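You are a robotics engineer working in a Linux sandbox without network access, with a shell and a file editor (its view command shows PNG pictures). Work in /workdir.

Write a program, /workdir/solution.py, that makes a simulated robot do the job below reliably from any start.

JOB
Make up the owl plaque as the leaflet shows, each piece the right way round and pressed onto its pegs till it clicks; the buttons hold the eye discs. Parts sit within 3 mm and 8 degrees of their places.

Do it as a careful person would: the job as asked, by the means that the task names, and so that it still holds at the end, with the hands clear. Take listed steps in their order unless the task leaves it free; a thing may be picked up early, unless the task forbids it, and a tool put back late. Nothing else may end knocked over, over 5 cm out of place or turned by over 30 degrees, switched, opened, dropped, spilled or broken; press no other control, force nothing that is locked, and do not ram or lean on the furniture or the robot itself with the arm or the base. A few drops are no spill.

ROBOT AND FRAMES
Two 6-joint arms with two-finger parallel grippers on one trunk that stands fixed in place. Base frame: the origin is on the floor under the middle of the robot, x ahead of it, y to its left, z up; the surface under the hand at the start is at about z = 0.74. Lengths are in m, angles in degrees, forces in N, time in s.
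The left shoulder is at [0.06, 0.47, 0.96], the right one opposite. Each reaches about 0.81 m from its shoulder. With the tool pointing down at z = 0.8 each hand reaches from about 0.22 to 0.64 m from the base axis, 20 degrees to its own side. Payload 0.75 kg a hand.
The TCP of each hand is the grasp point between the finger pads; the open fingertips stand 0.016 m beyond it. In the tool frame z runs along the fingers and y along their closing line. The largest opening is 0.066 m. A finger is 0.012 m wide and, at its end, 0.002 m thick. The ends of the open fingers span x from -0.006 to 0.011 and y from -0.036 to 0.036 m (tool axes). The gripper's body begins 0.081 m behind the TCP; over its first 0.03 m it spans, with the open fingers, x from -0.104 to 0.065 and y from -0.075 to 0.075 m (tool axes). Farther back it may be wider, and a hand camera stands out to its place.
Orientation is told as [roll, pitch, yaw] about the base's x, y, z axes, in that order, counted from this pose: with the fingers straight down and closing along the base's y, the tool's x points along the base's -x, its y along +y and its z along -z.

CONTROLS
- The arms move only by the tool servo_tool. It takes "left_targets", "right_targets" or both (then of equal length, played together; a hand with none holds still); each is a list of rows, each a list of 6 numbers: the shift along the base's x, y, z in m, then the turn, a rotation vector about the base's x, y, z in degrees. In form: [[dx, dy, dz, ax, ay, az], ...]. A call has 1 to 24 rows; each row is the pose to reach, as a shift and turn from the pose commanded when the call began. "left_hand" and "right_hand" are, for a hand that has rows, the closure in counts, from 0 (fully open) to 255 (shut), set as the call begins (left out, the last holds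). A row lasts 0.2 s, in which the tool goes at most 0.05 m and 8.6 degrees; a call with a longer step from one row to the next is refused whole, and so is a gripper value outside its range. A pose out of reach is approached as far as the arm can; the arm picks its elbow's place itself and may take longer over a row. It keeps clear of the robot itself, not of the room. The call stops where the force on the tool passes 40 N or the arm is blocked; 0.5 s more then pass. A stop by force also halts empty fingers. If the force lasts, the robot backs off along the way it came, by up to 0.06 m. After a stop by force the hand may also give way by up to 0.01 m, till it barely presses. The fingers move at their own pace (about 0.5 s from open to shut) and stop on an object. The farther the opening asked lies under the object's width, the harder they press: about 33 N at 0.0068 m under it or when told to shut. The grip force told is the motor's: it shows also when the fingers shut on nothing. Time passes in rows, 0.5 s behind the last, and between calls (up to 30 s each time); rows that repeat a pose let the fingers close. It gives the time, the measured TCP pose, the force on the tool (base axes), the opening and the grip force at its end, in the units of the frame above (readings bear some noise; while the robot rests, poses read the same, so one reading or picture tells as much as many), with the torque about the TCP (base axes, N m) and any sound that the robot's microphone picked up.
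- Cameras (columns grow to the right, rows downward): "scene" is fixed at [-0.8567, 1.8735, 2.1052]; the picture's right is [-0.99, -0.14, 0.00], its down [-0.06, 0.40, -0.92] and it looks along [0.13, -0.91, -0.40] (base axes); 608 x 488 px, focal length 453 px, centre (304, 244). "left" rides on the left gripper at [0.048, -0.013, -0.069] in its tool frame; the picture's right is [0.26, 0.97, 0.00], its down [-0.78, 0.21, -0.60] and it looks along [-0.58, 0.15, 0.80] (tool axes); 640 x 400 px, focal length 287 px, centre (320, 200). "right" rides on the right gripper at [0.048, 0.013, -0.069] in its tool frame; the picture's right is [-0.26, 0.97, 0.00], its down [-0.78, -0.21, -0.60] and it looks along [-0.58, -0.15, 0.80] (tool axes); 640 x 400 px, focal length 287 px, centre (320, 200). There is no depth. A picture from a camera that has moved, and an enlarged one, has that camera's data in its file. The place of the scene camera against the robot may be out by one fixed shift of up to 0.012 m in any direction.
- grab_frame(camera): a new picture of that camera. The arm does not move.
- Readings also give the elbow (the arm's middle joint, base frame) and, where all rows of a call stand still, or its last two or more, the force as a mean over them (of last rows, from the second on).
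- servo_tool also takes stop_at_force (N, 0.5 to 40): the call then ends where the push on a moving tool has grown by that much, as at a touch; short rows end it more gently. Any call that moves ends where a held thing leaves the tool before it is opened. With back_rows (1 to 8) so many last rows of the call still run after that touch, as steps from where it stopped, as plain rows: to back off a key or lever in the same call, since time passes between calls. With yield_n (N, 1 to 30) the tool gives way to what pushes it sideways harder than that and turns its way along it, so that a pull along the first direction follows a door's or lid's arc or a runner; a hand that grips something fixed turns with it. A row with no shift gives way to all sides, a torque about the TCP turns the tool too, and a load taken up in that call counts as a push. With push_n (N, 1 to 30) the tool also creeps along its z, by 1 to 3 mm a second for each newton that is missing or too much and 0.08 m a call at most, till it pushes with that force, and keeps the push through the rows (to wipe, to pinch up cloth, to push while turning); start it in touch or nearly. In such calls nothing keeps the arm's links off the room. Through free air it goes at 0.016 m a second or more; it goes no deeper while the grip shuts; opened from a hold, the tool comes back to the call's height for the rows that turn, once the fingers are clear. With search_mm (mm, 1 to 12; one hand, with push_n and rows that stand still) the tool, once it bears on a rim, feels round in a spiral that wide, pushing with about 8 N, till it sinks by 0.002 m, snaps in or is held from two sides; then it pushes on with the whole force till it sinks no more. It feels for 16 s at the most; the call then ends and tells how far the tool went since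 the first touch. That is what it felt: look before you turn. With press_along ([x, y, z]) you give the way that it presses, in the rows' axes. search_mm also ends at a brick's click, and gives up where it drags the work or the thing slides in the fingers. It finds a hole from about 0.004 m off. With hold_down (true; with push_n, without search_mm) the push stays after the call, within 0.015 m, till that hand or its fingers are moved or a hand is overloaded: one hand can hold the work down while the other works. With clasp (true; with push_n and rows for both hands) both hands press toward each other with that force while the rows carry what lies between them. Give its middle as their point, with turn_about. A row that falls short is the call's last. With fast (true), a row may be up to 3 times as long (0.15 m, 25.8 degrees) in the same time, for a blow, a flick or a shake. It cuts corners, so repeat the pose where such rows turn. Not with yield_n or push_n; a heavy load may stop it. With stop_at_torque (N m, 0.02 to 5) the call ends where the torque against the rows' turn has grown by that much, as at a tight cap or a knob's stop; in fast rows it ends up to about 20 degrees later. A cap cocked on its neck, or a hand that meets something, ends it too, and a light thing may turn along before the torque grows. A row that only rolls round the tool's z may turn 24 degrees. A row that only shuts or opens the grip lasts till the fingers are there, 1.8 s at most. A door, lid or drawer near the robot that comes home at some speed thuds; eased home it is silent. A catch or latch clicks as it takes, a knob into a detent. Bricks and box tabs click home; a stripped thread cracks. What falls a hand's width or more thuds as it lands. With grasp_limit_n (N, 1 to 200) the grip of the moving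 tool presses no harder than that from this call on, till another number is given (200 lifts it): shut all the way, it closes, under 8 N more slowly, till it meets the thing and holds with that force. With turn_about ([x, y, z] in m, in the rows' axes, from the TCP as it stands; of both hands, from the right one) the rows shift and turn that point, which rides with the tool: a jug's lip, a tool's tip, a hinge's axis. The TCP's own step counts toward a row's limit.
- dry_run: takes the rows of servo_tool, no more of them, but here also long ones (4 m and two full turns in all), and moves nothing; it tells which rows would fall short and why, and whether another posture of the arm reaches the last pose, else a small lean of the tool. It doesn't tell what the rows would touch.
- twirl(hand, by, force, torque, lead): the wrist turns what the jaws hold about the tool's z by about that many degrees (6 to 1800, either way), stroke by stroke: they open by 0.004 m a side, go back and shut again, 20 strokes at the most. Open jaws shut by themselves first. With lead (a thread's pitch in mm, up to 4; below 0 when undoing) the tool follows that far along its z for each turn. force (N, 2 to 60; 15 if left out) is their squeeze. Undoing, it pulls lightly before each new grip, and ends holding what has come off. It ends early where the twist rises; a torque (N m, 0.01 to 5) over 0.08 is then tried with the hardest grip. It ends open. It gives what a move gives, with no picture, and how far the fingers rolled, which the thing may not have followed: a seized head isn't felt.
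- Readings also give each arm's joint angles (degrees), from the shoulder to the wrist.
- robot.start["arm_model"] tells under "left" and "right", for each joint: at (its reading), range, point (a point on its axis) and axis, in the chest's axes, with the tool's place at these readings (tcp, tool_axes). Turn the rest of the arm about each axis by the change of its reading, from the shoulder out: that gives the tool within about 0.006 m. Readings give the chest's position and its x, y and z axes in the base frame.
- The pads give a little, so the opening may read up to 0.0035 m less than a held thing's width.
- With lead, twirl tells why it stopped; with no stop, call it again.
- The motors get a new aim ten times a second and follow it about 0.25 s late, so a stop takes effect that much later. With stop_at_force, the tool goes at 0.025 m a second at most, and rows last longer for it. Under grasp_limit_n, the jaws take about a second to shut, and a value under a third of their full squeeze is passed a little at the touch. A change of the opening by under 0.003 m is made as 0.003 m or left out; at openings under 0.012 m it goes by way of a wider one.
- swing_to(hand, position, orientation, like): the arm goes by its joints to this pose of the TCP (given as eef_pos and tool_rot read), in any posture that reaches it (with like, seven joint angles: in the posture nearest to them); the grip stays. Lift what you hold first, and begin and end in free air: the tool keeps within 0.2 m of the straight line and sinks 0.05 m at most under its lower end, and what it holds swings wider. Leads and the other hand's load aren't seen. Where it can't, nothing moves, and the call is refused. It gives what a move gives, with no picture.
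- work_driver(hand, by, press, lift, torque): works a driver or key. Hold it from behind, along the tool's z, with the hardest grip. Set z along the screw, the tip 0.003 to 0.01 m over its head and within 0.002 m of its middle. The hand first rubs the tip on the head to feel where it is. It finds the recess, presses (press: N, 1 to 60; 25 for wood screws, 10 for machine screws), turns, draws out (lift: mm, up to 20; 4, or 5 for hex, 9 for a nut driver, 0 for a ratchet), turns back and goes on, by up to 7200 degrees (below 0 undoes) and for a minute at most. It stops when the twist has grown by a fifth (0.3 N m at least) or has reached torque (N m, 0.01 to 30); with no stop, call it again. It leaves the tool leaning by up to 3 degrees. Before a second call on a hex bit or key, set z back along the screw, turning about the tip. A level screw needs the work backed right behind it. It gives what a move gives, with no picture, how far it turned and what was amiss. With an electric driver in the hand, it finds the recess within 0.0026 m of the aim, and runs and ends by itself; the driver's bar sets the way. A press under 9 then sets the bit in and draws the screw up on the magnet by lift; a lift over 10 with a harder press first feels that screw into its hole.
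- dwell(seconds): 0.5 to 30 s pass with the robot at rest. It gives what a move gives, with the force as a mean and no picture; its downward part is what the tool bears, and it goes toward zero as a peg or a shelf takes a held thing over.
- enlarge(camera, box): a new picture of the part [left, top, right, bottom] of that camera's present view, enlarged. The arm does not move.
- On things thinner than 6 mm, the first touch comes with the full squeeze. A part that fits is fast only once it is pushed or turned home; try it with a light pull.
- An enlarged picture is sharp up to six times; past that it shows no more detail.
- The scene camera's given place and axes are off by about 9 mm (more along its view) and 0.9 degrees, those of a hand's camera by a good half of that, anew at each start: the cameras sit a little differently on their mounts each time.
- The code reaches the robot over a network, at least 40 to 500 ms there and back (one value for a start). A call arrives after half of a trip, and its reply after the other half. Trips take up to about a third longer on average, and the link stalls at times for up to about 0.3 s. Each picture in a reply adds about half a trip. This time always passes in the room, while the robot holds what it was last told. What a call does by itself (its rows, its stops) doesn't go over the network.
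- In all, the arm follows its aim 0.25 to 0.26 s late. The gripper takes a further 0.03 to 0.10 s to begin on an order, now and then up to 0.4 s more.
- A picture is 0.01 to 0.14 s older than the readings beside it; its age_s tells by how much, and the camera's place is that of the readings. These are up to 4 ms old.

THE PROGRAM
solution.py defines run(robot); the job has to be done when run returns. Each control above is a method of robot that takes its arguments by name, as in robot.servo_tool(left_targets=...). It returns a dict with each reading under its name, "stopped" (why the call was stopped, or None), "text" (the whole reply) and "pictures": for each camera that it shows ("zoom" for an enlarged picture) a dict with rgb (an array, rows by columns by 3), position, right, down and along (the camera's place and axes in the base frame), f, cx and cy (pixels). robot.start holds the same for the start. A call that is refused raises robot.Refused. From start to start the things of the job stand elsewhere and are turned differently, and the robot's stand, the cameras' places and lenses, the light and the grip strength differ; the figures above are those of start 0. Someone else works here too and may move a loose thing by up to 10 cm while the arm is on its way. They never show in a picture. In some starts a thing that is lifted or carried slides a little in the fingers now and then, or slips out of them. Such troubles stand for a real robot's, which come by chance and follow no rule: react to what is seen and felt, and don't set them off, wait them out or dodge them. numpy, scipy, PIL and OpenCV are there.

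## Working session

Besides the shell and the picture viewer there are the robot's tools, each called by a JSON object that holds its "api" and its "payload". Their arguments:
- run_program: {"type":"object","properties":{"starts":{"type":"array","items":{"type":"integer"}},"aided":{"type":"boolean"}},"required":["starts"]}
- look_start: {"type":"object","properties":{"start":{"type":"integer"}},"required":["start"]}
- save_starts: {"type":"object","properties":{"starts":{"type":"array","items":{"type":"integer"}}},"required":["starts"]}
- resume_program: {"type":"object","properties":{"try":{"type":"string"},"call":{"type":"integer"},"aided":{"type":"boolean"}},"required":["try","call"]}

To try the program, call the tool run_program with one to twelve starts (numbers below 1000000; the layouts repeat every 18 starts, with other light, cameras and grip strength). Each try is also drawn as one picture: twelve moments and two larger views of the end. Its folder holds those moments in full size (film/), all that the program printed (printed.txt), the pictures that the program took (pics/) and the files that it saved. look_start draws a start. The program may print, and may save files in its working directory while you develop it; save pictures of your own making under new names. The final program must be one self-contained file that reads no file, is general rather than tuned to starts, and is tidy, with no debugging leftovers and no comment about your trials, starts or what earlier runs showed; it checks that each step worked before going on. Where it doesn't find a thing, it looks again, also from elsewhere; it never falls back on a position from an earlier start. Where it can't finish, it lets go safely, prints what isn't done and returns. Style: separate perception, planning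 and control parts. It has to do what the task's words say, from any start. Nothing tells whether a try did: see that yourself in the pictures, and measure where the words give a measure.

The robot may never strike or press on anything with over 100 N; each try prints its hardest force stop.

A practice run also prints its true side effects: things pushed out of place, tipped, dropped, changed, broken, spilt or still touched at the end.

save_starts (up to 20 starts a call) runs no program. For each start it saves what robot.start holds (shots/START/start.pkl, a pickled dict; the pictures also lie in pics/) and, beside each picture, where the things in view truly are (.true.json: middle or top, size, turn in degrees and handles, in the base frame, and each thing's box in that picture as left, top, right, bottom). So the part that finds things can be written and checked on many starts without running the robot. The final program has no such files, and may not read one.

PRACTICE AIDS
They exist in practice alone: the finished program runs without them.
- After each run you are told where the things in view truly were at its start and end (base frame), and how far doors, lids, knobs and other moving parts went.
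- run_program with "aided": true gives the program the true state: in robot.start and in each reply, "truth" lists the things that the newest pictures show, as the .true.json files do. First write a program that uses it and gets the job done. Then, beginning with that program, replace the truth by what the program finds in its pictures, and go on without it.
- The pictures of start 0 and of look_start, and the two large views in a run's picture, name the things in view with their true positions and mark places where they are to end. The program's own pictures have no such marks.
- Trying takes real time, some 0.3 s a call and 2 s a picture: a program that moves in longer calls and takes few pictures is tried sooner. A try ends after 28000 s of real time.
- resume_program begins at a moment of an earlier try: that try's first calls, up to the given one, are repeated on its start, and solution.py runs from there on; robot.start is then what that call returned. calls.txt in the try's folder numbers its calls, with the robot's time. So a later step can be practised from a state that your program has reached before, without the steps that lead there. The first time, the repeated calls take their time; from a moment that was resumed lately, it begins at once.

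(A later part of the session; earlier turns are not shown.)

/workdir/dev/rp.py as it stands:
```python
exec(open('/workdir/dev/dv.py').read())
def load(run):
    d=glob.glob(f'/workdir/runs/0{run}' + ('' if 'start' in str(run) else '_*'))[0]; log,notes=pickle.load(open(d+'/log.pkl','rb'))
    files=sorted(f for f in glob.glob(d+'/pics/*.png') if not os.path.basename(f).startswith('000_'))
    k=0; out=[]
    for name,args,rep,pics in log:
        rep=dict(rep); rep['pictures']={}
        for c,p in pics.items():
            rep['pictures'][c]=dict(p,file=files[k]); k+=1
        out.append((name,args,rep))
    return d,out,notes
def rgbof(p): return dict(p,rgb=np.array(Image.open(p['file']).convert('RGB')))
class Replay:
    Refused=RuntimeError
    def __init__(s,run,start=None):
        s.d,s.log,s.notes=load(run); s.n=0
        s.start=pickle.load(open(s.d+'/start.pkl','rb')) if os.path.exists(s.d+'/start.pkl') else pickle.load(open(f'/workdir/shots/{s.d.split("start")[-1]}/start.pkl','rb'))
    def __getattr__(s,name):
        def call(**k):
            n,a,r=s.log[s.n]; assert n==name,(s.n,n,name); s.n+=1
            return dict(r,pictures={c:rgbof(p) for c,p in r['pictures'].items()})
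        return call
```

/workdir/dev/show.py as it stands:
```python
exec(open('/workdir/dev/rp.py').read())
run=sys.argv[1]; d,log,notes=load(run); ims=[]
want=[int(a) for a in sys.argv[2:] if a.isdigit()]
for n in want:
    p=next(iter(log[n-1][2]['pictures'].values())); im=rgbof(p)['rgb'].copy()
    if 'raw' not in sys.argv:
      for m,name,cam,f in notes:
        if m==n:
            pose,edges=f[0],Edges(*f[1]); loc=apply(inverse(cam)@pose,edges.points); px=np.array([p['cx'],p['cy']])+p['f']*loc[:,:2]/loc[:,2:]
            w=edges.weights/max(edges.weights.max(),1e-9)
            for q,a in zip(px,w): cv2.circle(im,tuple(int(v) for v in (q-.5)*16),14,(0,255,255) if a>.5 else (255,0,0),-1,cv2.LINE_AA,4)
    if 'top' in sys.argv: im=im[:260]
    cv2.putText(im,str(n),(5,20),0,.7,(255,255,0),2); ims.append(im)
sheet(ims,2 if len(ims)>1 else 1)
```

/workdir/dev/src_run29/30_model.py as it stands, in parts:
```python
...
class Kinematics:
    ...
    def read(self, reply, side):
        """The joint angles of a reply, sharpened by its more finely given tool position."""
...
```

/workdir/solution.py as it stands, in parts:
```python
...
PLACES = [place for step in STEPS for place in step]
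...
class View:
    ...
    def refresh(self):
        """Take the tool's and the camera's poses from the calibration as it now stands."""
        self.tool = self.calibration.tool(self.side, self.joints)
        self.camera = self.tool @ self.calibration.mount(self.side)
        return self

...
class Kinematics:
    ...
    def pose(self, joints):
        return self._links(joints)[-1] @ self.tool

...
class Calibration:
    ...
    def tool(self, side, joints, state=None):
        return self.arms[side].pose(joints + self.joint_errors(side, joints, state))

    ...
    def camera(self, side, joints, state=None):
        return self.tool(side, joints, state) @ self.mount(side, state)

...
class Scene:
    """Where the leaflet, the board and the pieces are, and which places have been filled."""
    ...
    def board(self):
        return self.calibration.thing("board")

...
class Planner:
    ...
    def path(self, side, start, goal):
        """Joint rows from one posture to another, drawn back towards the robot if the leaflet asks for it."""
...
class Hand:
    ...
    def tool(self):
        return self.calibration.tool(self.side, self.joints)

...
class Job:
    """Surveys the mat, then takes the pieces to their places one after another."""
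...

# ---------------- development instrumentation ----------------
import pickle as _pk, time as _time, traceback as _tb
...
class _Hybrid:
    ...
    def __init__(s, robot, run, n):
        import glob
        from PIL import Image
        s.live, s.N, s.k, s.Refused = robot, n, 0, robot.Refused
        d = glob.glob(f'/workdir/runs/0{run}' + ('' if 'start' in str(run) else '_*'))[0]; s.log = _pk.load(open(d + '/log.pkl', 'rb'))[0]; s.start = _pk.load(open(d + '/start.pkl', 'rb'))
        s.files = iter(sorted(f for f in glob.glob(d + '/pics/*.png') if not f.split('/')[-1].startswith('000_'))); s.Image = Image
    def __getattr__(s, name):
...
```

```bash
cd /workdir; cat dev/dv.py; cat > /tmp/t20.py <<'EOF'
exec(open('/workdir/dev/rp.py').read())
d,log,notes=load('29_start15')
for n in (63,64,65,66):
    name,a,r=log[n-1]
    print(n,name,{k:(np.round(v,3) if 'targets' in k else v) for k,v in a.items()})
    print({k:v for k,v in r.items() if k.startswith('right_') or k in('heard','clock')})
EOF
python /tmp/t20.py; cat dev/src/30_model.py
```

```text
import glob, pickle, json, time, sys, os
for _f in sorted(glob.glob('/workdir/dev/src/*.py')): exec(compile(open(_f).read(),_f,'exec'))
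from PIL import Image
np.set_printoptions(precision=2,suppress=True,linewidth=190)
def campose(p):
    T=np.eye(4); T[:3,:3]=Rotation.from_matrix(np.array([p['right'],p['down'],p['along']]).T).as_matrix(); T[:3,3]=p['position']; return T
def toolpose(o,h):
    T=np.eye(4); T[:3,:3]=Rotation.from_euler('xyz',o[h+'_tool_rot'],degrees=True).as_matrix()@np.diag([-1.,1,-1]); T[:3,3]=o[h+'_eef_pos']; return T
def sheet(ims,cols,path='/tmp/v/a.png',scale=1):
    h=max(i.shape[0] for i in ims); w=max(i.shape[1] for i in ims); rows=-(-len(ims)//cols)
    S=np.zeros((rows*h,cols*w,3),np.uint8)
    for j,a in enumerate(ims): S[(j//cols)*h:(j//cols)*h+a.shape[0],(j%cols)*w:(j%cols)*w+a.shape[1]]=a
    if scale!=1: S=cv2.resize(S,None,fx=scale,fy=scale,interpolation=cv2.INTER_AREA if scale<1 else cv2.INTER_CUBIC)
    Image.fromarray(S).save(path)
def draw(view,fits,k=1,mask=True):
    im=np.clip(view.image*view.mat-8,0,255); im=(255*(im/255)**.8).astype(np.uint8)
    if mask: im[cv2.morphologyEx(view.hidden,cv2.MORPH_GRADIENT,np.ones((2,2)))>0]=(0,0,255)
    im=cv2.resize(im,None,fx=k,fy=k,interpolation=cv2.INTER_CUBIC)
    for f in fits:
        if len(f.edges.points)==0: continue
        w=f.edges.weights/max(f.edges.weights.max(),1e-9)
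        for p,a in zip(view.project(apply(f.pose,f.edges.points)),w):
            cv2.circle(im,tuple(int(v) for v in (p*k-.5)*16),16,(0,255,255) if a>.5 else (255,0,0),-1,cv2.LINE_AA,4)
    return im
63 servo_tool {'right_targets': array([[0., 0., 0., 0., 0., 0.],
       [0., 0., 0., 0., 0., 0.],
       [0., 0., 0., 0., 0., 0.],
       [0., 0., 0., 0., 0., 0.]]), 'right_hand': 255}
{'clock': 143.5, 'right_eef_pos': [0.2384, -0.3464, 0.7596], 'right_tool_rot': [12.2, 31.4, 79.0], 'right_contact_force': [-2.4, -2.5, 7.0], 'right_mean force': [-2.8, -2.18, 6.47], 'right_torque': [0.04, -0.14, 0.06], 'right_gripper_width': 0.015, 'right_gripper_force': 32.2, 'right_joint angles': [42.0, 28.0, 0.0, 126.6, -9.4, 58.4, -26.3], 'right_elbow': [0.2041, -0.341, 1.197]}
64 servo_tool {'right_targets': array([[ 0.  ,  0.  ,  0.02,  0.65, -0.43, -0.29],
       [-0.  ,  0.  ,  0.04,  0.72, -0.36, -0.24],
       [-0.  ,  0.  ,  0.05,  0.79, -0.29, -0.18],
       [-0.  ,  0.  ,  0.05,  0.79, -0.29, -0.18]])}
{'clock': 145.0, 'right_eef_pos': [0.2401, -0.3464, 0.8056], 'right_tool_rot': [12.1, 30.8, 78.9], 'right_contact_force': [4.0, 3.4, -5.9], 'right_torque': [0.09, -0.16, 0.08], 'right_gripper_width': 0.015, 'right_gripper_force': 31.7, 'right_joint angles': [41.7, 19.3, 0.0, 127.0, -8.6, 65.9, -28.1], 'right_elbow': [0.176, -0.3671, 1.223]}
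65 servo_tool {'right_targets': array([[  -0.01,    0.01,    0.  ,    1.6 ,   -1.52,   -6.43],
       [  -0.01,    0.02,    0.01,    2.83,   -2.56,  -12.65],
       [  -0.02,    0.03,    0.01,    3.91,   -3.47,  -18.99],
       [  -0.02,    0.04,    0.01,    4.81,   -4.25,  -25.43],
       [  -0.03,    0.05,    0.01,    5.54,   -4.92,  -31.96],
       [  -0.03,    0.06,    0.01,    6.1 ,   -5.45,  -38.58],
       [  -0.03,    0.07,    0.01,    6.49,   -5.86,  -45.27],
       [  -0.03,    0.08,    0.01,    6.7 ,   -6.14,  -52.03],
       [  -0.03,    0.09,    0.01,    6.74,   -6.3 ,  -58.85],
       [  -0.04,    0.1 ,    0.02,    6.59,   -6.32,  -65.72],
       [  -0.03,    0.1 ,    0.02,    6.27,   -6.22,  -72.64],
       [  -0.03,    0.11,    0.02,    5.76,   -5.99,  -79.59],
       [  -0.03,    0.12,    0.01,    5.07,   -5.62,  -86.57],
       [  -0.03,    0.13,    0.01,    4.18,   -5.12,  -93.58],
       [  -0.03,    0.13,    0.01,    1.39,   -4.52, -100.56],
       [  -0.03,    0.14,    0.01,    0.09,   -3.85, -107.58],
       [  -0.02,    0.14,    0.  ,   -1.41,   -3.03, -114.6 ],
       [  -0.02,    0.15,    0.  ,   -3.11,   -2.08, -121.6 ]])}
{'clock': 149.1, 'right_eef_pos': [0.2112, -0.2208, 0.8198], 'right_tool_rot': [11.4, 24.3, -12.9], 'right_contact_force': [-1.3, -0.9, 1.6], 'right_torque': [-0.02, -0.11, 0.04], 'right_gripper_width': 0.0, 'right_gripper_force': 23.8, 'right_joint angles': [41.1, 11.5, 0.0, 132.8, 37.2, 47.1, 27.9], 'right_elbow': [0.1488, -0.3921, 1.242]}
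66 servo_tool {'right_targets': array([[ 0.01,  0.  ,  0.01,  0.95, -1.29, -0.13]])}
{'clock': 150.0, 'right_eef_pos': [0.2128, -0.2203, 0.8267], 'right_tool_rot': [11.9, 23.9, -12.5], 'right_contact_force': [-0.5, 0.4, -5.2], 'right_torque': [0.04, -0.13, -0.11], 'right_gripper_width': 0.0, 'right_gripper_force': 24.5, 'right_joint angles': [41.0, 10.3, 0.0, 132.6, 36.6, 47.9, 28.5], 'right_elbow': [0.1451, -0.3969, 1.2452]}
# ======================================================================================
# Kinematics and calibration
# ======================================================================================

def camera_pose(picture):
    axes = np.array([picture["right"], picture["down"], picture["along"]]).T
    return frame(picture["position"], Rotation.from_matrix(axes).as_rotvec())


def tool_pose(reply, side):
    turn = Rotation.from_euler("xyz", reply[side + "_tool_rot"], degrees=True).as_rotvec()
    return frame(reply[side + "_eef_pos"], turn) @ TOOL_DOWN


class Kinematics:
    """An arm's six turning joints as the robot's own model gives them; works on stacks of poses too."""
    JOINTS = [0, 1, 3, 4, 5, 6]
    SHOULDER, ELBOW, PITCH, ROLL = 1, 2, 4, 5

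    def __init__(self, start, side):
        model = start["arm_model"][side]
        chest = frame(start["chest position"], Rotation.from_matrix(np.array(start["chest axes"]).T).as_rotvec())
        self.home, self.limits = (np.array(model[key])[self.JOINTS] * DEG for key in ("at", "range"))
        self.points = apply(chest, np.array(model["point"])[self.JOINTS])
        axes = np.array(model["axis"])[self.JOINTS] @ chest[:3, :3].T
        self.axes = axes / np.linalg.norm(axes, axis=1, keepdims=True)
        self.twists = np.zeros((6, 4, 4))
        self.twists[:, :3, :3] = np.cross(np.eye(3), self.axes[:, None])
        self.twists[:, :3, 3] = np.cross(self.points, self.axes)
        self.tool = chest @ frame(model["tcp"], Rotation.from_matrix(np.array(model["tool_axes"]).T).as_rotvec())
        self.mount = inverse(self.tool) @ camera_pose(start["pictures"][side])

    def _links(self, joints):
        angles = (joints - self.home)[..., None, None]
        turns = np.eye(4) + np.sin(angles) * self.twists + (1 - np.cos(angles)) * (self.twists @ self.twists)
        return list(itertools.accumulate(np.moveaxis(turns, -3, 0), np.matmul))

    def pose(self, joints):
        return self._links(joints)[-1] @ self.tool

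    def jacobian(self, joints):
        links = np.stack(self._links(joints), axis=-3)
        tip = (links[..., -1:, :, :] @ self.tool)[..., :3, 3]
        axes, points = ((links[..., :3, :3] @ vectors[:, :, None])[..., 0] for vectors in (self.axes, self.points))
        return np.swapaxes(np.concatenate([np.cross(axes, tip - points - links[..., :3, 3]), axes], axis=-1), -1, -2)

    def guess(self, goal):
        """Rough joint angles, elbow up, for a pose with the fingers pointing down."""
        reach = goal[..., :3, 3] - 0.2 * goal[..., :3, 2] - self.points[self.SHOULDER]
        bearing, sense = np.arctan2(reach[..., 1], reach[..., 0]), np.sign(self.axes[0, 2])
        elbow = 2 * np.arccos(np.minimum(np.linalg.norm(reach, axis=-1) / 0.606, 0.98))
        return np.stack([sense * bearing, 1.3 - elbow / 2, elbow, 0 * elbow, 1.8 - elbow / 2,
                         wrap(sense * (bearing - yaw_of(goal @ TOOL_DOWN)))], axis=-1)

    def solve(self, goal, joints):
        """Joint angles near the given ones that reach the pose; not numbers where none do."""
        scale = np.array([1, 1, 1, 0.2, 0.2, 0.2])
        for _ in range(10):
            error = gap_to(self.pose(joints), goal) * scale
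            reached = np.linalg.norm(error, axis=-1, keepdims=True) < 1e-5
            if reached.all():
                break
            slopes = self.jacobian(joints) * scale[:, None]
            across = np.swapaxes(slopes, -1, -2)
            step = np.linalg.solve(across @ slopes + 1e-6 * np.eye(6), across @ error[..., None])[..., 0]
            joints = joints + step * 0.4 / np.maximum(np.abs(step).max(axis=-1, keepdims=True), 0.4)
        return np.where(reached, joints, np.nan)

    def read(self, reply, side):
        """The joint angles of a reply, sharpened by its more finely given tool position."""
        joints = np.array(reply[side + "_joint angles"])[self.JOINTS] * DEG
        weights = np.array([14, 14, 14, 1, 1, 1])
        slopes = np.vstack([self.jacobian(joints) * weights[:, None], np.eye(6)])
        error = np.r_[gap_to(self.pose(joints), tool_pose(reply, side)) * weights, np.zeros(6)]
        return joints + np.linalg.lstsq(slopes, error, rcond=None)[0]


class Calibration:
    """A Kalman filter over both arms' errors and the poses of the board and of the piece to be picked.

    An arm has an offset at each joint, a small further error that holds only near the posture of its
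    last picture, and a shift and turn of its camera on the mount.
    """
    SLOTS = {"left": np.arange(18), "right": np.arange(18, 36),
             "board": np.arange(36, 39), "piece": np.arange(39, 42)}
    OFFSETS, LOCAL, MOUNT = slice(0, 6), slice(6, 12), slice(12, 18)
    ARM_DOUBT = np.r_[np.array([1.5, 2, 2, 3, 3, 3]) * DEG, np.full(6, 0.08 * DEG),
                      np.array([3.5, 3.5, 7]) * MM, np.full(3, 0.5 * DEG)]
    THING_DOUBT = np.array([0.05, 0.05, 0.3])

    def __init__(self, arms):
        self.arms = arms
        self.state = np.zeros(42)
        self.covariance = np.diag(np.r_[np.tile(self.ARM_DOUBT, 2), np.tile(self.THING_DOUBT, 2)] ** 2)
        self.last_posture = {side: arm.home for side, arm in arms.items()}
        self.origins = {"board": flat(0, 0, 0), "piece": flat(0, 0, 0)}

    def _nearness(self, side, joints):
        return np.exp(-np.linalg.norm(joints - self.last_posture[side], axis=-1, keepdims=True) / (25 * DEG))

    def joint_errors(self, side, joints, state=None):
        errors = (self.state if state is None else state)[self.SLOTS[side]]
        return errors[self.OFFSETS] + self._nearness(side, joints) * errors[self.LOCAL]

    def tool(self, side, joints, state=None):
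        return self.arms[side].pose(joints + self.joint_errors(side, joints, state))

    def mount(self, side, state=None):
        return nudge(self.arms[side].mount, (self.state if state is None else state)[self.SLOTS[side]][self.MOUNT])

    def camera(self, side, joints, state=None):
        return self.tool(side, joints, state) @ self.mount(side, state)

    def thing(self, name, state=None):
        return self.origins[name] @ flat(*(self.state if state is None else state)[self.SLOTS[name]], 0)

    def arrive(self, side, joints):
        """Note the posture of a new picture: the local errors fade with the way gone since the last."""
        local, nearness = self.SLOTS[side][self.LOCAL], self._nearness(side, joints)
        self.state[local] *= nearness
        self.covariance[local] *= nearness
        self.covariance[:, local] *= nearness
        self.covariance[local, local] += (1 - nearness ** 2) * self.ARM_DOUBT[self.LOCAL] ** 2
        self.last_posture[side] = joints

    def restart(self, name, pose):
        """Forget what was known of a thing; from now on it is sought in the plane of this pose."""
        slot = self.SLOTS[name]
        self.origins[name], self.state[slot] = pose, 0
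        self.covariance[slot] = self.covariance[:, slot] = 0
        self.covariance[slot, slot] = self.THING_DOUBT ** 2

    def loosen(self, name):
        """The thing has been touched and may have shifted a little."""
        slot = self.SLOTS[name]
        self.covariance[slot, slot] += np.array([2 * MM, 2 * MM, 1.5 * DEG]) ** 2

    def _doubt(self, view, pose_from, indices):
        """By how much a thing may seem displaced in a picture, in its own axes."""
        pose = pose_from(self.state)
        slopes = self._slopes(lambda state: step_between(
            pose, view.camera @ inverse(self.camera(view.side, view.joints, state)) @ pose_from(state)),
            self.state, indices)[1]
        return np.sqrt(np.diag(slopes @ self.covariance @ slopes.T))

    def lean(self, view, pose):
        """How far the height and the two tilts of a thing lying at this pose may seem to be out."""
        doubt = self._doubt(view, lambda state: pose, self.SLOTS[view.side])
        return 1.5 * doubt[2:5] + [0.3 * MM, 0.05 * DEG, 0.05 * DEG]

    def see_thing(self, view, name, found):
        """Take in the edges of the board or the piece; one that has been moved is started afresh."""
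        indices = np.r_[self.SLOTS[view.side], self.SLOTS[name]]
        doubt = self._doubt(view, lambda state: self.thing(name, state), indices)[[0, 1, 5]]
        jump = step_between(self.thing(name), found.pose)[[0, 1, 5]]
        if np.any(np.abs(jump) > np.minimum(3 * doubt + [MM, MM, DEG], [0.05, 0.05, 0.2])):
            self.restart(name, self.thing(name) @ flat(*jump, 0))
        self._update(lambda state: misses(view, found.edges, self.thing(name, state),
                                          self.camera(view.side, view.joints, state)), found.edges.weights, indices)

    def see_fingers(self, view, found):
        self._update(lambda state: misses(view, found.edges, view.tool, view.tool @ self.mount(view.side, state)),
                     found.edges.weights, self.SLOTS[view.side][self.MOUNT])

    @staticmethod
    def _slopes(function, state, indices):
        value = function(state)
        slopes = np.zeros((len(value), len(state)))
        for index in indices:
            slopes[:, index] = (function(state + 1e-6 * np.eye(len(state))[index]) - value) / 1e-6
        return value, slopes

    def _update(self, errors, weights, indices):
        known, state = np.linalg.inv(self.covariance), self.state
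        for _ in range(3):
            value, slopes = self._slopes(errors, state, indices)
            total = known + slopes.T @ (weights[:, None] * slopes)
            state = state - np.linalg.solve(total, slopes.T @ (weights * value) + known @ (state - self.state))
        covariance = np.linalg.inv(total)
        # A large correction rests on a rough linearisation, so a little of it stays in doubt.
        self.covariance = (covariance + covariance.T) / 2 + np.diag((0.03 * (state - self.state)) ** 2)
        self.state = state
```

```bash
cd /workdir; for s in 2 14; do echo "#### $s"; awk '/MOVE beak/{p=1} /MOVE wing/{p=0} p' runs/029_start$s/printed.txt | grep -v "board True" | cut -c1-150; done
```

```text
#### 2
[165] === MOVE beak left tilt 0 rock 0.0 cost 0.17  clock 234.8
[167] grip 0.0332 -> 0.0331 0.0
[168] piece beak (0.3246 0.1640 0.7400 yaw -97.7 tilt 0.0) seen 1.00 agr 0.99 tipz 54.4
[170] piece beak (0.3246 0.1642 0.7400 yaw -97.6 tilt 0.0) seen 1.00 agr 0.99 tipz 15.8
[172] piece beak (0.3247 0.1639 0.7400 yaw -97.5 tilt 0.0) seen 1.00 agr 0.97 tipz 1.5
[173] grip 0 -> 0.0183 32.0
[176] held False [0. 0. 0. 0. 0. 0.] slid
Trying again: the beak does not sit in the fingers as it should.
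[180] held True [ 0.24  0.38 -0.03  0.24 -0.07  0.2 ] 
[184] sink to 2.2 off [-0.3   0.29 -2.19  0.05 -0.14  0.16] F [-4.2  6.2  7.6]
[185] grip 0.0273 -> 0.0273 0.0
[186] === MOVE beak left tilt 0 rock 0.0 cost 0.20  clock 265.0
[189] grip 0.0332 -> 0.0331 0.0
[190] piece beak (0.3189 0.1102 0.7400 yaw -150.0 tilt 0.0) seen 1.00 agr 0.98 tipz 49.2
[192] piece beak (0.3192 0.1102 0.7400 yaw -150.1 tilt 0.0) seen 1.00 agr 0.96 tipz 16.9
[194] piece beak (0.3190 0.1103 0.7400 yaw -150.1 tilt 0.0) seen 1.00 agr 0.94 tipz 1.8
[195] grip 0 -> 0.0183 32.1
[198] held True [-0.05 -0.13 -0.05  0.07  0.08 -0.15] 
[200] held False [-0.05 -0.13 -0.05  0.07  0.08 -0.15] 
Trying again: the beak does not sit in the fingers as it should.
[204] held True [-0.3  -0.06 -0.06 -0.17  0.57 -0.25] 
[208] sink to 2.5 off [-0.24  0.95 -2.48  0.19  0.15  0.1 ] F [-3.9  6.4  3.6]
[209] grip 0.0273 -> 0.0273 0.0
[210] === MOVE beak left tilt 0 rock 0.0 cost 0.16  clock 296.7
[212] grip 0.0332 -> 0.0331 0.1
[213] piece beak (0.3193 0.0798 0.7400 yaw 119.2 tilt 0.0) seen 1.00 agr 0.99 tipz 51.5
[215] piece beak (0.3192 0.0800 0.7400 yaw 119.6 tilt 0.0) seen 1.00 agr 0.94 tipz 16.5
[218] piece beak (0.3190 0.0803 0.7400 yaw 119.7 tilt 0.0) seen 1.00 agr 0.65 tipz 0.8
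[219] grip 0 -> 0.0179 31.9
[222] held True [-1.04 -0.2   0.02  0.03 -0.09 -0.3 ] 
[224] held False [-1.04 -0.2   0.02  0.03 -0.09 -0.3 ] 
Trying again: the beak does not sit in the fingers as it should.
[228] held True [-1.36 -0.39 -0.04 -0.11 -0.13 -0.66] 
[232] sink to 2.4 off [-0.16  0.28 -2.38 -0.07 -0.08 -0.19] F [-5.5  7.2  6.5]
[233] grip 0.0269 -> 0.0269 0.0
[234] === MOVE beak left tilt -8 rock 0.0 cost 0.26  clock 326.5
[236] grip 0.0332 -> 0.0331 0.0
[237] piece beak (0.3194 0.0814 0.7400 yaw 120.5 tilt 0.0) seen 1.00 agr 0.96 tipz 51.0
[239] piece beak (0.3196 0.0814 0.7400 yaw 120.6 tilt 0.0) seen 1.00 agr 0.99 tipz 17.4
[241] piece beak (0.3197 0.0813 0.7400 yaw 120.6 tilt 0.0) seen 1.00 agr 0.94 tipz 3.1
[242] grip 0 -> 0.0179 32.0
[245] held True [-0.39 -0.05 -0.04  0.05 -0.05  0.5 ] 
[247] held True [-0.36  0.09 -0.01  0.09 -0.36  0.6 ] 
[254] sink to 9.8 off [-1.6   0.64 -9.75  0.33  0.25 -0.21] F [-3.5  7.2 15. ]
[257] held True [-0.39  0.1  -0.01  0.12 -0.54  0.61] 
[265] sink to 8.9 off [-0.49  1.66 -8.94  0.41  0.28  0.25] F [ 0.8 -2.  11.1]
[268] held True [-0.27  0.13 -0.01  0.11 -0.42  0.88] 
[277] sink to 9.8 off [-0.97  0.87 -9.79  0.22  0.27 -0.02] F [-2.7  7.4 11.6]
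[280] held True [-0.31  0.12 -0.01  0.1  -0.5   0.71] 
[289] sink to 9.9 off [-1.31  1.92 -9.88  0.56  0.29  0.09] F [-1.3  3.2 11.3]
[292] held True [-0.2   0.03 -0.03  0.06 -0.16  0.47] 
[294] held True [-0.31  0.09 -0.02  0.13 -0.51  0.9 ] 
[301] sink to 9.8 off [-1.35  2.09 -9.78  0.57  0.36 -0.05] F [-1.9  3.1 11.4]
[304] held True [-0.23  0.19 -0.01  0.09 -0.39  1.17] 
[313] sink to 9.7 off [-1.54  2.67 -9.67  0.81  0.4  -0.31] F [-3.3  5.   9.2]
[316] held True [-0.32  0.16 -0.02  0.13 -0.58  1.26] 
[325] sink to 4.0 off [-0.49  0.75 -3.99  0.21  0.07  0.11] F [-5.   7.   4.8]
[325] THREADED beak bias [-0.66  0.72  1.99  0.19  0.1  -0.11]
[326] grip 0.0269 -> 0.0269 0.0
[328] seated beak True
[329] grip 0 -> 0.0 24.2
[334] sink to 3.6 off [-0.83  1.99 -3.57  0.43  0.11  0.08] F [ 2.2 -2.6  8.5]
[335] bear 10 moved [ 0.02 -0.03 -0.19 -0.02  0.07 -0.06] F [-2.7  5.  12.6]
  [336] servo_tool stopped=None ['heard: snap']
[336] bear 13 moved [ 0.12  0.06 -1.32  0.13  0.14 -0.05] F [-2.5  4.4 15.8]
[337] bear 0 moved [ 0.11 -0.03 -1.21  0.19  0.2  -0.09] F [-2.1  4.9  5. ]
#### 14
[116] === MOVE beak left tilt 8 rock 0.0 cost 0.31  clock 181.5
[119] grip 0.0332 -> 0.0329 0.0
[120] piece beak (0.3985 0.2424 0.7400 yaw -118.8 tilt 0.0) seen 1.00 agr 0.97 tipz 54.6
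[123] piece beak (0.3984 0.2424 0.7400 yaw -118.9 tilt 0.0) seen 1.00 agr 0.95 tipz 17.1
[127] piece beak (0.3982 0.2425 0.7400 yaw -118.9 tilt 0.0) seen 1.00 agr 0.95 tipz 3.1
[128] grip 0 -> 0.0182 33.2
[132] held True [ 1.2   0.54  1.37  4.06 15.52  0.94] slid
[134] held True [ 1.    0.18  1.38  4.02 15.48  0.06] 
[140] sink to 12.1 off [ -2.07   1.78 -12.11   0.59   0.5   -0.04] F [-2.3  1.8 10.5]
[143] held True [ 1.    0.18  1.39  3.99 15.49 -0.06] 
[148] sink to 12.5 off [ -2.01   1.05 -12.51   0.36   0.43  -0.02] F [-2.4  3.5  9.3]
[151] held True [ 1.78 -0.5  -0.64 -0.17 -2.27  0.05] slid
[158] sink to 9.7 off [-0.99  1.98 -9.71  0.3   0.11  0.09] F [-6.7  7.3 11.9]
[161] held True [ 1.77 -0.66 -0.67 -0.28 -2.31  0.4 ] 
[170] sink to 4.3 off [-0.6   0.98 -4.33  0.31  0.23  0.01] F [1.  0.6 5.3]
[170] THREADED beak bias [ 0.63 -0.42  2.37 -0.32 -0.22 -0.01]
[171] grip 0.027 -> 0.027 0.1
[173] seated beak False
Trying again: the beak is not at its place.
[174] grip 0.034 -> 0.034 0.0
[177] grip 0.066 -> 0.0661 0.1
[188] stock [('eye button', '(0.4806 -0.2090 0.7400 yaw 0.0 tilt 0.0)'), ('eye disc', '(0.3363 -0.2513 0.7400 yaw -0.0 tilt 0.0)'), ('wing', '(0.4750 
[188] fallen [('eye button', '(0.4806 -0.2090 0.7400 yaw 0.0 tilt 0.0)'), ('eye disc', '(0.3363 -0.2513 0.7400 yaw -0.0 tilt 0.0)'), ('wing', '(0.4750
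[188] === MOVE beak left tilt -8 rock 0.0 cost 0.39  clock None
[190] grip 0.0332 -> 0.0329 0.0
[191] piece beak (0.4396 0.0481 0.7500 yaw 2.4 tilt 5.1) seen 1.00 agr 0.85 tipz 61.6
[194] piece beak (0.4389 0.0484 0.7499 yaw 2.8 tilt 5.1) seen 1.00 agr 0.84 tipz 25.8
[197] piece beak (0.4387 0.0484 0.7499 yaw 2.9 tilt 5.1) seen 1.00 agr 0.91 tipz 12.7
[198] grip 0 -> 0.0182 32.7
[201] held False [0. 0. 0. 0. 0. 0.] slid
Trying again: the beak does not sit in the fingers as it should.
[205] held True [  1.15   0.34   2.05  -4.29 -19.91  -5.39] slid
[208] sink to 8.4 off [-0.74  1.7  -8.37  0.24  0.18  0.06] F [-5.7  4.9 15.1]
[209] grip 0.0272 -> 0.0272 0.0
[210] === MOVE beak left tilt 8 rock 0.0 cost 0.77  clock 299.7
[213] grip 0.0332 -> 0.0331 0.0
[214] piece beak (0.4426 0.1661 0.7400 yaw 4.6 tilt 0.0) seen 1.00 agr 0.95 tipz 50.2
[216] piece beak (0.4424 0.1663 0.7400 yaw 4.8 tilt 0.0) seen 1.00 agr 0.80 tipz 16.2
[218] piece beak (0.4426 0.1663 0.7400 yaw 4.9 tilt 0.0) seen 1.00 agr 0.78 tipz 2.0
[219] grip 0 -> 0.0182 32.6
[222] held True [-0.98  0.07 -0.06 -0.28  0.1  -1.28] 
[224] held True [-0.98  0.05 -0.06 -0.27  0.09 -1.17] 
[232] sink to 5.3 off [-2.28  1.14 -5.28  0.36  0.38 -0.14] F [-1.6  3.6  8.8]
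[232] THREADED beak bias [ 2.33 -1.35  3.26 -0.37 -0.36  0.14]
[233] grip 0.0272 -> 0.0272 0.1
[235] seated beak True
[236] grip 0 -> 0.0 24.9
[242] sink to 3.2 off [-0.42  0.36 -3.24 -0.01 -0.01 -0.  ] F [-6.1  6.7  5.5]
[243] bear 10 moved [ 0.67 -0.58 -0.61  0.1   0.04  0.13] F [-8.   9.2 10.8]
[244] bear 13 moved [ 0.69 -0.79 -0.8   0.05  0.02  0.12] F [ 2.5 -2.4 13. ]
  [245] servo_tool stopped=None ['heard: snap']
[245] bear 16 moved [ 0.46 -0.66 -1.59  0.13  0.01  0.05] F [-2.9  3.2 17.2]
[246] bear 0 moved [ 0.56 -0.57 -1.31  0.2  -0.12 -0.1 ] F [ 2.8 -2.8  3.4]
```

```bash
cd /workdir; python dev/show.py 29_start2 176 198 200 224 247 257; cat dev/src/20_perception.py
```

```text
# ======================================================================================
# Perception
# ======================================================================================

def colour_of(rgb):
    logs = np.log(np.maximum(rgb, 0.01))
    red, green, blue = np.moveaxis(logs, -1, 0)
    return np.stack([logs.mean(axis=-1), red - blue, green - (red + blue) / 2], axis=-1)


def unlikeness(colours, mean, spread):
    return np.linalg.norm((colours - np.float32(mean)) / np.float32(spread), axis=-1)


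def sample(image, pixels):
    pixels = np.float32(pixels) - 0.5
    return cv2.remap(image, pixels[..., 0], pixels[..., 1], cv2.INTER_LINEAR,
                     borderMode=cv2.BORDER_REPLICATE)


class View:
    """A hand camera's picture, balanced on the mat's colour, and the posture it was taken in."""

    def __init__(self, picture, side, joints, calibration, last_mat):
        self.side, self.joints, self.calibration = side, joints, calibration
        self.refresh()
        self.focal, self.centre = picture["f"], np.array([picture["cx"], picture["cy"]])
        rgb = cv2.GaussianBlur(np.float32(picture["rgb"]), (0, 0), 0.6) + 8
        light, warmth, green = np.moveaxis(colour_of(cv2.blur(rgb, (5, 5))[::3, ::3]), -1, 0)
        on_mat = (green > 0.09) & (green < 0.3) & (np.abs(warmth) < 0.45) & (light > 3.9)
        if on_mat.mean() > 0.02:
            self.mat = np.median(rgb[::3, ::3][on_mat], axis=0)
        else:
            self.mat = last_mat
        self.image = rgb / self.mat
        self.hidden = np.zeros(rgb.shape[:2], np.uint8)

    def refresh(self):
        """Take the tool's and the camera's poses from the calibration as it now stands."""
        self.tool = self.calibration.tool(self.side, self.joints)
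        self.camera = self.tool @ self.calibration.mount(self.side)
        return self

    def project(self, points, camera=None):
        local = apply(inverse(self.camera if camera is None else camera), points)
        return self.centre + self.focal * local[..., :2] / np.maximum(local[..., 2:], 5 * MM)

    def without(self, hulls, margin=5):
        """The same view with these convex bodies masked out."""
        other = copy.copy(self.refresh())
        other.hidden = self.hidden.copy()
        for hull in hulls:
            if apply(inverse(self.camera), hull)[:, 2].min() > 0:
                corners = cv2.convexHull(np.int32(self.project(hull)))
                cv2.fillConvexPoly(other.hidden, corners, 1)
                cv2.polylines(other.hidden, [corners], True, 1, 2 * margin + 1)
        return other

    def shows(self, pixels, border=3):
        height, width = self.hidden.shape
        inside = np.all((pixels > border) & (pixels < [width - border, height - border]), axis=-1)
        column, row = np.moveaxis(np.int32(pixels * inside[..., None]), -1, 0)
        return inside & (self.hidden[row, column] == 0)

    def from_above(self, colour, grid, z):
        """Per grid point at height z: 1 where the colour is seen, -1 where not, 0 where unknown."""
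        pixels = self.project(np.dstack([grid, np.full(grid.shape[:2], z)]))
        colours = colour_of(sample(cv2.blur(self.image, (2, 2), anchor=(0, 0)), pixels - 0.5))
        return np.float32(np.clip(2.8 - unlikeness(colours, *colour), -1, 1) * self.shows(pixels))


# Edges found in a picture: the part's points, the pixels and normals that they belong on, and weights.
Edges = namedtuple("Edges", "points pixels normals weights")
# A fitted pose, its edges in the first view, the share of them in sight and the share of those that agree.
Fit = namedtuple("Fit", "pose edges seen agreement")


def edge_scores(profile, outline, gap):
    """How much each step of each profile, less `gap` steps at its ends, looks like the edge sought."""
    smooth = ndimage.gaussian_filter1d(profile, 1.2, axis=1)
    red, green, blue = np.moveaxis(ndimage.gaussian_filter1d(profile, 1.4, axis=1, order=1), -1, 0)
    fade, kind = -(red + green + blue) / 3, outline.kind[:, None]
    slope = np.choose(kind, [np.sqrt((0.3 * fade) ** 2 + (red - blue) ** 2 + (2 * green - red - blue) ** 2), fade,
                             -2 * np.gradient(fade, axis=1)])
    colours = colour_of(smooth)
    unlike = unlikeness(colours, outline.mean[:, None], outline.spread[:, None])
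    inner, outer = np.s_[:, :-2 * gap], np.s_[:, 2 * gap:]
    light = colours[..., 0]
    change = np.choose(kind, [(unlike[outer] - unlike[inner]) / 2.5, (light[inner] - light[outer]) / 0.25,
                              (np.minimum(light[inner], light[outer]) - light[:, gap:-gap]) / 0.15])
    sharpness = np.tanh(np.maximum(slope / smooth.mean(axis=-1), 0)[:, gap:-gap] / 0.03)
    return sharpness * np.clip(change, 0, 1) * np.exp(-(unlike[inner] / 4) ** 2), slope


def trace(view, outline, pose, reach):
    """Look across each visible point of a contour for its edge, up to `reach` pixels away."""
    outline = chosen(outline, view.shows(view.project(apply(pose, outline.points))))
    world = apply(pose, outline.points)
    if len(world) == 0:
        return Edges(world, np.zeros((0, 2)), np.zeros((0, 2)), np.zeros(0))
    pixels = view.project(world)
    along, out = (view.project(world + 0.1 * MM * way @ pose[:3, :3].T) - pixels
                  for way in (outline.along, outline.outward))
    along /= np.linalg.norm(along, axis=1, keepdims=True) + 1e-12
    normals = along[:, ::-1] * [1, -1]
    normals *= np.where(np.sum(normals * out, axis=1) < 0, -1, 1)[:, None]

    gap = 5
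    offsets = np.arange(-2 * reach - gap, 2 * reach + gap + 1) / 2
    line = pixels[:, None] + offsets[:, None] * normals[:, None]
    profile = sum(sample(view.image, line + side * along[:, None]) for side in (-1, 0, 1)) / 3
    score, slope = edge_scores(profile, outline, gap)
    before, middle, after = (slope[:, gap + k:len(offsets) - gap + k] for k in (-1, 0, 1))
    score *= (middle >= before) & (middle > after) & view.shows(line[:, gap:-gap])
    best = np.argmax(score * np.exp(-(offsets[gap:-gap] / reach) ** 2), axis=1)
    pick = np.arange(len(best)), best
    bend = np.minimum(before[pick] - 2 * middle[pick] + after[pick], -1e-9)
    where = offsets[gap + best] + np.clip((before[pick] - after[pick]) / (2 * bend), -0.5, 0.5) / 2
    edges = Edges(outline.points, pixels + where[:, None] * normals, normals, np.minimum(score[pick] / 0.4, 1))
    # A groove shows only where light falls on it, so one that is missing counts as unseen.
    return chosen(edges, (outline.kind != GROOVE) | (edges.weights > 0.4))


def misses(view, edges, pose, camera=None):
    """By how many pixels the edges lie outside those of the part at this pose."""
    return np.sum((edges.pixels - view.project(apply(pose, edges.points), camera)) * edges.normals, axis=1)


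def fit(views, outline_from, pose, spread, reach=3 * MM, prior=None):
    """Settle a part's pose on its edges; `spread` is how far it may stray from `prior`, in its own axes."""
    prior, spread = pose if prior is None else prior, np.array(spread)
    scale = np.mean([view.focal / np.linalg.norm(pose[:3, 3] - view.camera[:3, 3]) for view in views])
    noise = np.hypot(0.4, 0.15 * MM * scale)
    trust = 0.25 / noise ** 2

    def all_misses(at):
        return np.concatenate([misses(view, edges, at) for view, edges in zip(views, traces)])

    pixels, reaches = reach * scale, [2, 2]
    while pixels > 2.5:
        reaches.insert(-2, int(np.ceil(pixels)))
        pixels *= 0.6
    for pixels in reaches:
        outlines = [outline_from(apply(inverse(pose), view.camera[:3, 3])) for view in views]
        traces = [trace(view, outline, pose, pixels) for view, outline in zip(views, outlines)]
        strengths = np.concatenate([edges.weights for edges in traces])
        for width in max(pixels / 2, noise), max(pixels / 3, noise), max(pixels / 4, noise):
            error = all_misses(pose)
            slopes = np.stack([(error - all_misses(nudge(pose, 1e-6 * axis))) / 1e-6 for axis in np.eye(6)], axis=1)
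            weights = strengths / (1 + (error / width / 1.5) ** 2) ** 2 * trust
            normal = slopes.T @ (weights[:, None] * slopes) + np.diag(spread ** -2)
            pose = nudge(pose, np.linalg.solve(normal, slopes.T @ (weights * error)
                                               + step_between(pose, prior) / spread ** 2))
    agreeing = strengths * np.exp(-(all_misses(pose) / (2.5 * noise)) ** 4)
    first = traces[0]._replace(weights=agreeing[:len(traces[0].weights)] * trust)
    return Fit(pose, first, len(agreeing) / sum(len(outline.points) for outline in outlines),
               agreeing.sum() / max(len(agreeing), 8))


def grid_around(centre, half_size, cell):
    return np.dstack(np.meshgrid(*(np.arange(c - h, c + h, cell)
                                   for c, h in zip(centre, np.broadcast_to(half_size, 2)))))


def stencil(outline, yaw, cell, band):
    """Weights that answer to a band inside a turned outline against a band outside it."""
    half = int((np.linalg.norm(outline, axis=1).max() + band) / cell) + 2
    corners = apply(flat(0, 0, yaw, 0), at_height(outline, 0))[:, :2] / cell + half
    mask = np.zeros((2 * half + 1,) * 2, np.uint8)
    cv2.fillPoly(mask, [np.int32(np.round(corners * 16))], 1, shift=4)
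    inside, outside = (m & (cv2.distanceTransform(np.uint8(m), cv2.DIST_L2, 3) <= band / cell)
                       for m in (mask == 1, mask == 0))
    return np.float32(inside / inside.sum() - outside / outside.sum()) / 2


def search(view, shape, centre, half_size, z=TABLE_Z, count=3):
    """Rough poses of a shape lying flat at height z near `centre`, the likeliest first."""
    cell = np.clip(shape.radius / 25, 1.2 * MM, 3 * MM)
    grid = grid_around(centre, np.add(half_size, shape.radius), cell)
    evidence = view.from_above(shape.colour, grid, z + shape.height / 2)
    if np.sum(evidence > 0.5) * cell ** 2 < 0.2 * cv2.contourArea(np.float32(shape.outline)):
        return []
    yaws = [0] if shape.round else np.arange(0, 360, 5 if shape is BOARD else 10) * DEG
    band = np.clip(shape.radius / 6, 5 * MM, 12 * MM)
    scores = np.stack([cv2.filter2D(evidence, -1, stencil(shape.outline, yaw, cell, band),
                                    borderType=cv2.BORDER_CONSTANT) for yaw in yaws])
    poses = []
    for _ in range(count):
        turn, row, column = np.unravel_index(np.argmax(scores), scores.shape)
        if scores[turn, row, column] < 0.2:
            break
        poses.append(flat(*grid[row, column], yaws[turn], z))
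        alike = np.abs(wrap(np.array(yaws) - yaws[turn])) < 40 * DEG
        near = np.linalg.norm(grid - grid[row, column], axis=-1) < max(shape.radius * 0.6, 12 * MM)
        scores[alike[:, None, None] & near] = 0
    return poses
```

View /tmp/v/a.png

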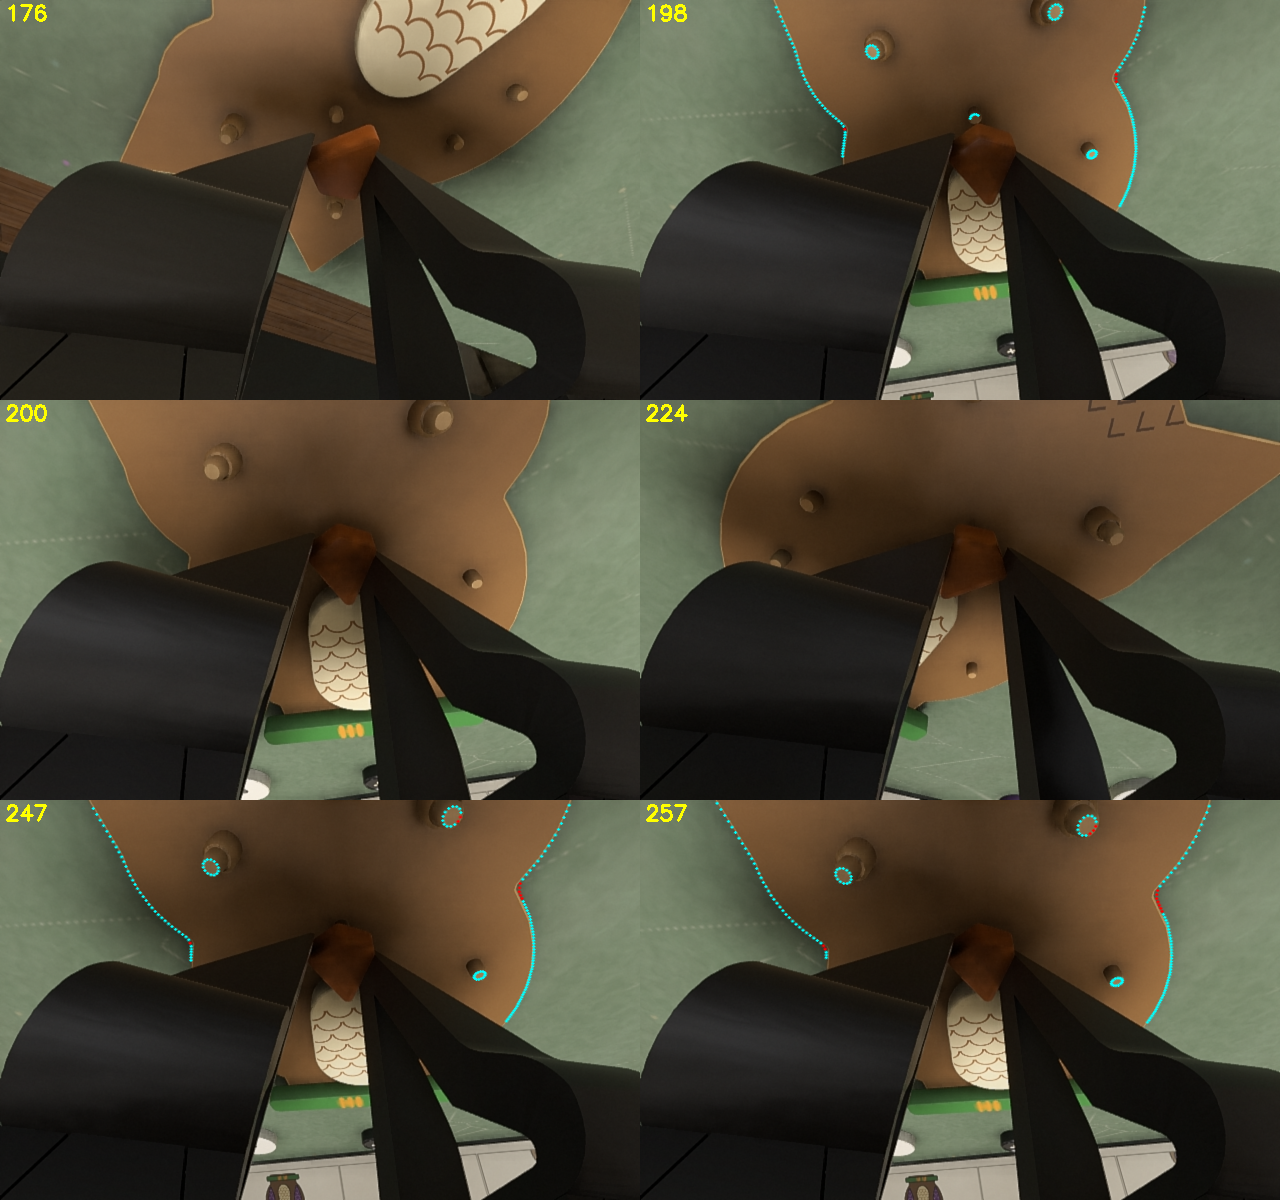

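```bash
cd /workdir; cat > dev/harvest.py <<'EOF'
# replays a logged run with the code it ran with and freezes the views given to see_held / see_seated / see_piece
import sys, glob, pickle, os, copy, numpy as np
from PIL import Image
run=sys.argv[1]; d=f'/workdir/runs/{run}'
src=open(d+'/solution.py').read().split('# ---------------- development instrumentation')[0]
exec(compile(src,'sol','exec'))
log=pickle.load(open(d+'/log.pkl','rb'))[0]
files=iter(sorted(f for f in glob.glob(d+'/pics/*.png') if not os.path.basename(f).startswith('000_')))
class R:
    Refused=RuntimeError; start=pickle.load(open(d+'/start.pkl','rb')); n=0; file=None
    def __getattr__(s,name):
        def call(**k):
            n,a,r,pics=log[s.n]; assert n==name,(s.n,n,name); s.n+=1
            out={}
            for c,p in pics.items():
                s.file=next(files); out[c]=dict(p,rgb=np.array(Image.open(s.file).convert('RGB')))
            return dict(r,pictures=out)
        return call
r=R(); items=[]
def freeze(v):
    v.refresh(); return dict(file=r.file,n=r.n,run=run,side=v.side,tool=v.tool.copy(),camera=v.camera.copy(),focal=v.focal,centre=v.centre,mat=v.mat,hidden=np.packbits(v.hidden))
old=Scene.see_held
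def see_held(s,v):
    it=dict(freeze(v),kind='held',shape=s.held.shape.name,grasp=s.grasp.copy(),first=s._first.copy(),take=s._take,board=s.board.copy(),filled=[PLACES.index(p) for p in s.filled])
    ok=old(s,v); it.update(ok=ok,after=s.held.pose.copy(),slid=s.grasp is s.held.pose and not np.allclose(s.grasp,it['grasp'])); items.append(it); return ok
Scene.see_held=see_held
oldt=Scene.take
def take(s,p,g): s._first=g; s._take=r.n; oldt(s,p,g)
Scene.take=take
olds=Scene.see_seated
def see_seated(s,v,place):
    it=dict(freeze(v),kind='seated',shape=place.shape.name,place=PLACES.index(place),board=s.board.copy(),filled=[PLACES.index(p) for p in s.filled])
    ok=olds(s,v,place); it.update(ok=ok); items.append(it); return ok
Scene.see_seated=see_seated
try: Job(r).run()
except Exception as e: print('ended',repr(e))
os.makedirs('/workdir/dev/data',exist_ok=True); pickle.dump(items,open(f'/workdir/dev/data/{run}.pkl','wb')); print(run,len(items),r.n,len(log))
EOF
time (ls runs | grep ^029_ | OMP_NUM_THREADS=1 xargs -P2 -n1 python dev/harvest.py 2>&1 | grep -v Trying)
```

```text
The owl plaque is made up.
<function run at 0x7fab4b157880> 51 659 659
The owl plaque is made up.
<function run at 0x7f1ba7983880> 34 507 507
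The owl plaque is made up.
<function run at 0x7f4fd9b57880> 36 503 503
The owl plaque is made up.
<function run at 0x7f9c95057880> 48 595 595
Giving up: too many tries have failed.
Not done: perch, belly, beak, wing, wing, eye disc, eye disc, eye button, eye button.
<function run at 0x7fec8c7fb880> 0 166 166
The owl plaque is made up.
<function run at 0x7efcf09c3880> 38 536 536
The owl plaque is made up.
<function run at 0x7f68a41c3880> 53 618 618
The owl plaque is made up.
<function run at 0x7ff9ddb57880> 46 609 609
The owl plaque is made up.
<function run at 0x7f20192b7880> 55 678 678
The owl plaque is made up.
<function run at 0x7f0678dc7880> 35 515 515
The owl plaque is made up.
<function run at 0x7fcdcbfbb880> 35 449 449
The owl plaque is made up.
<function run at 0x7fe89cb03880> 31 482 482
real	5m40.108s
user	10m9.774s
sys	0m16.400s
```

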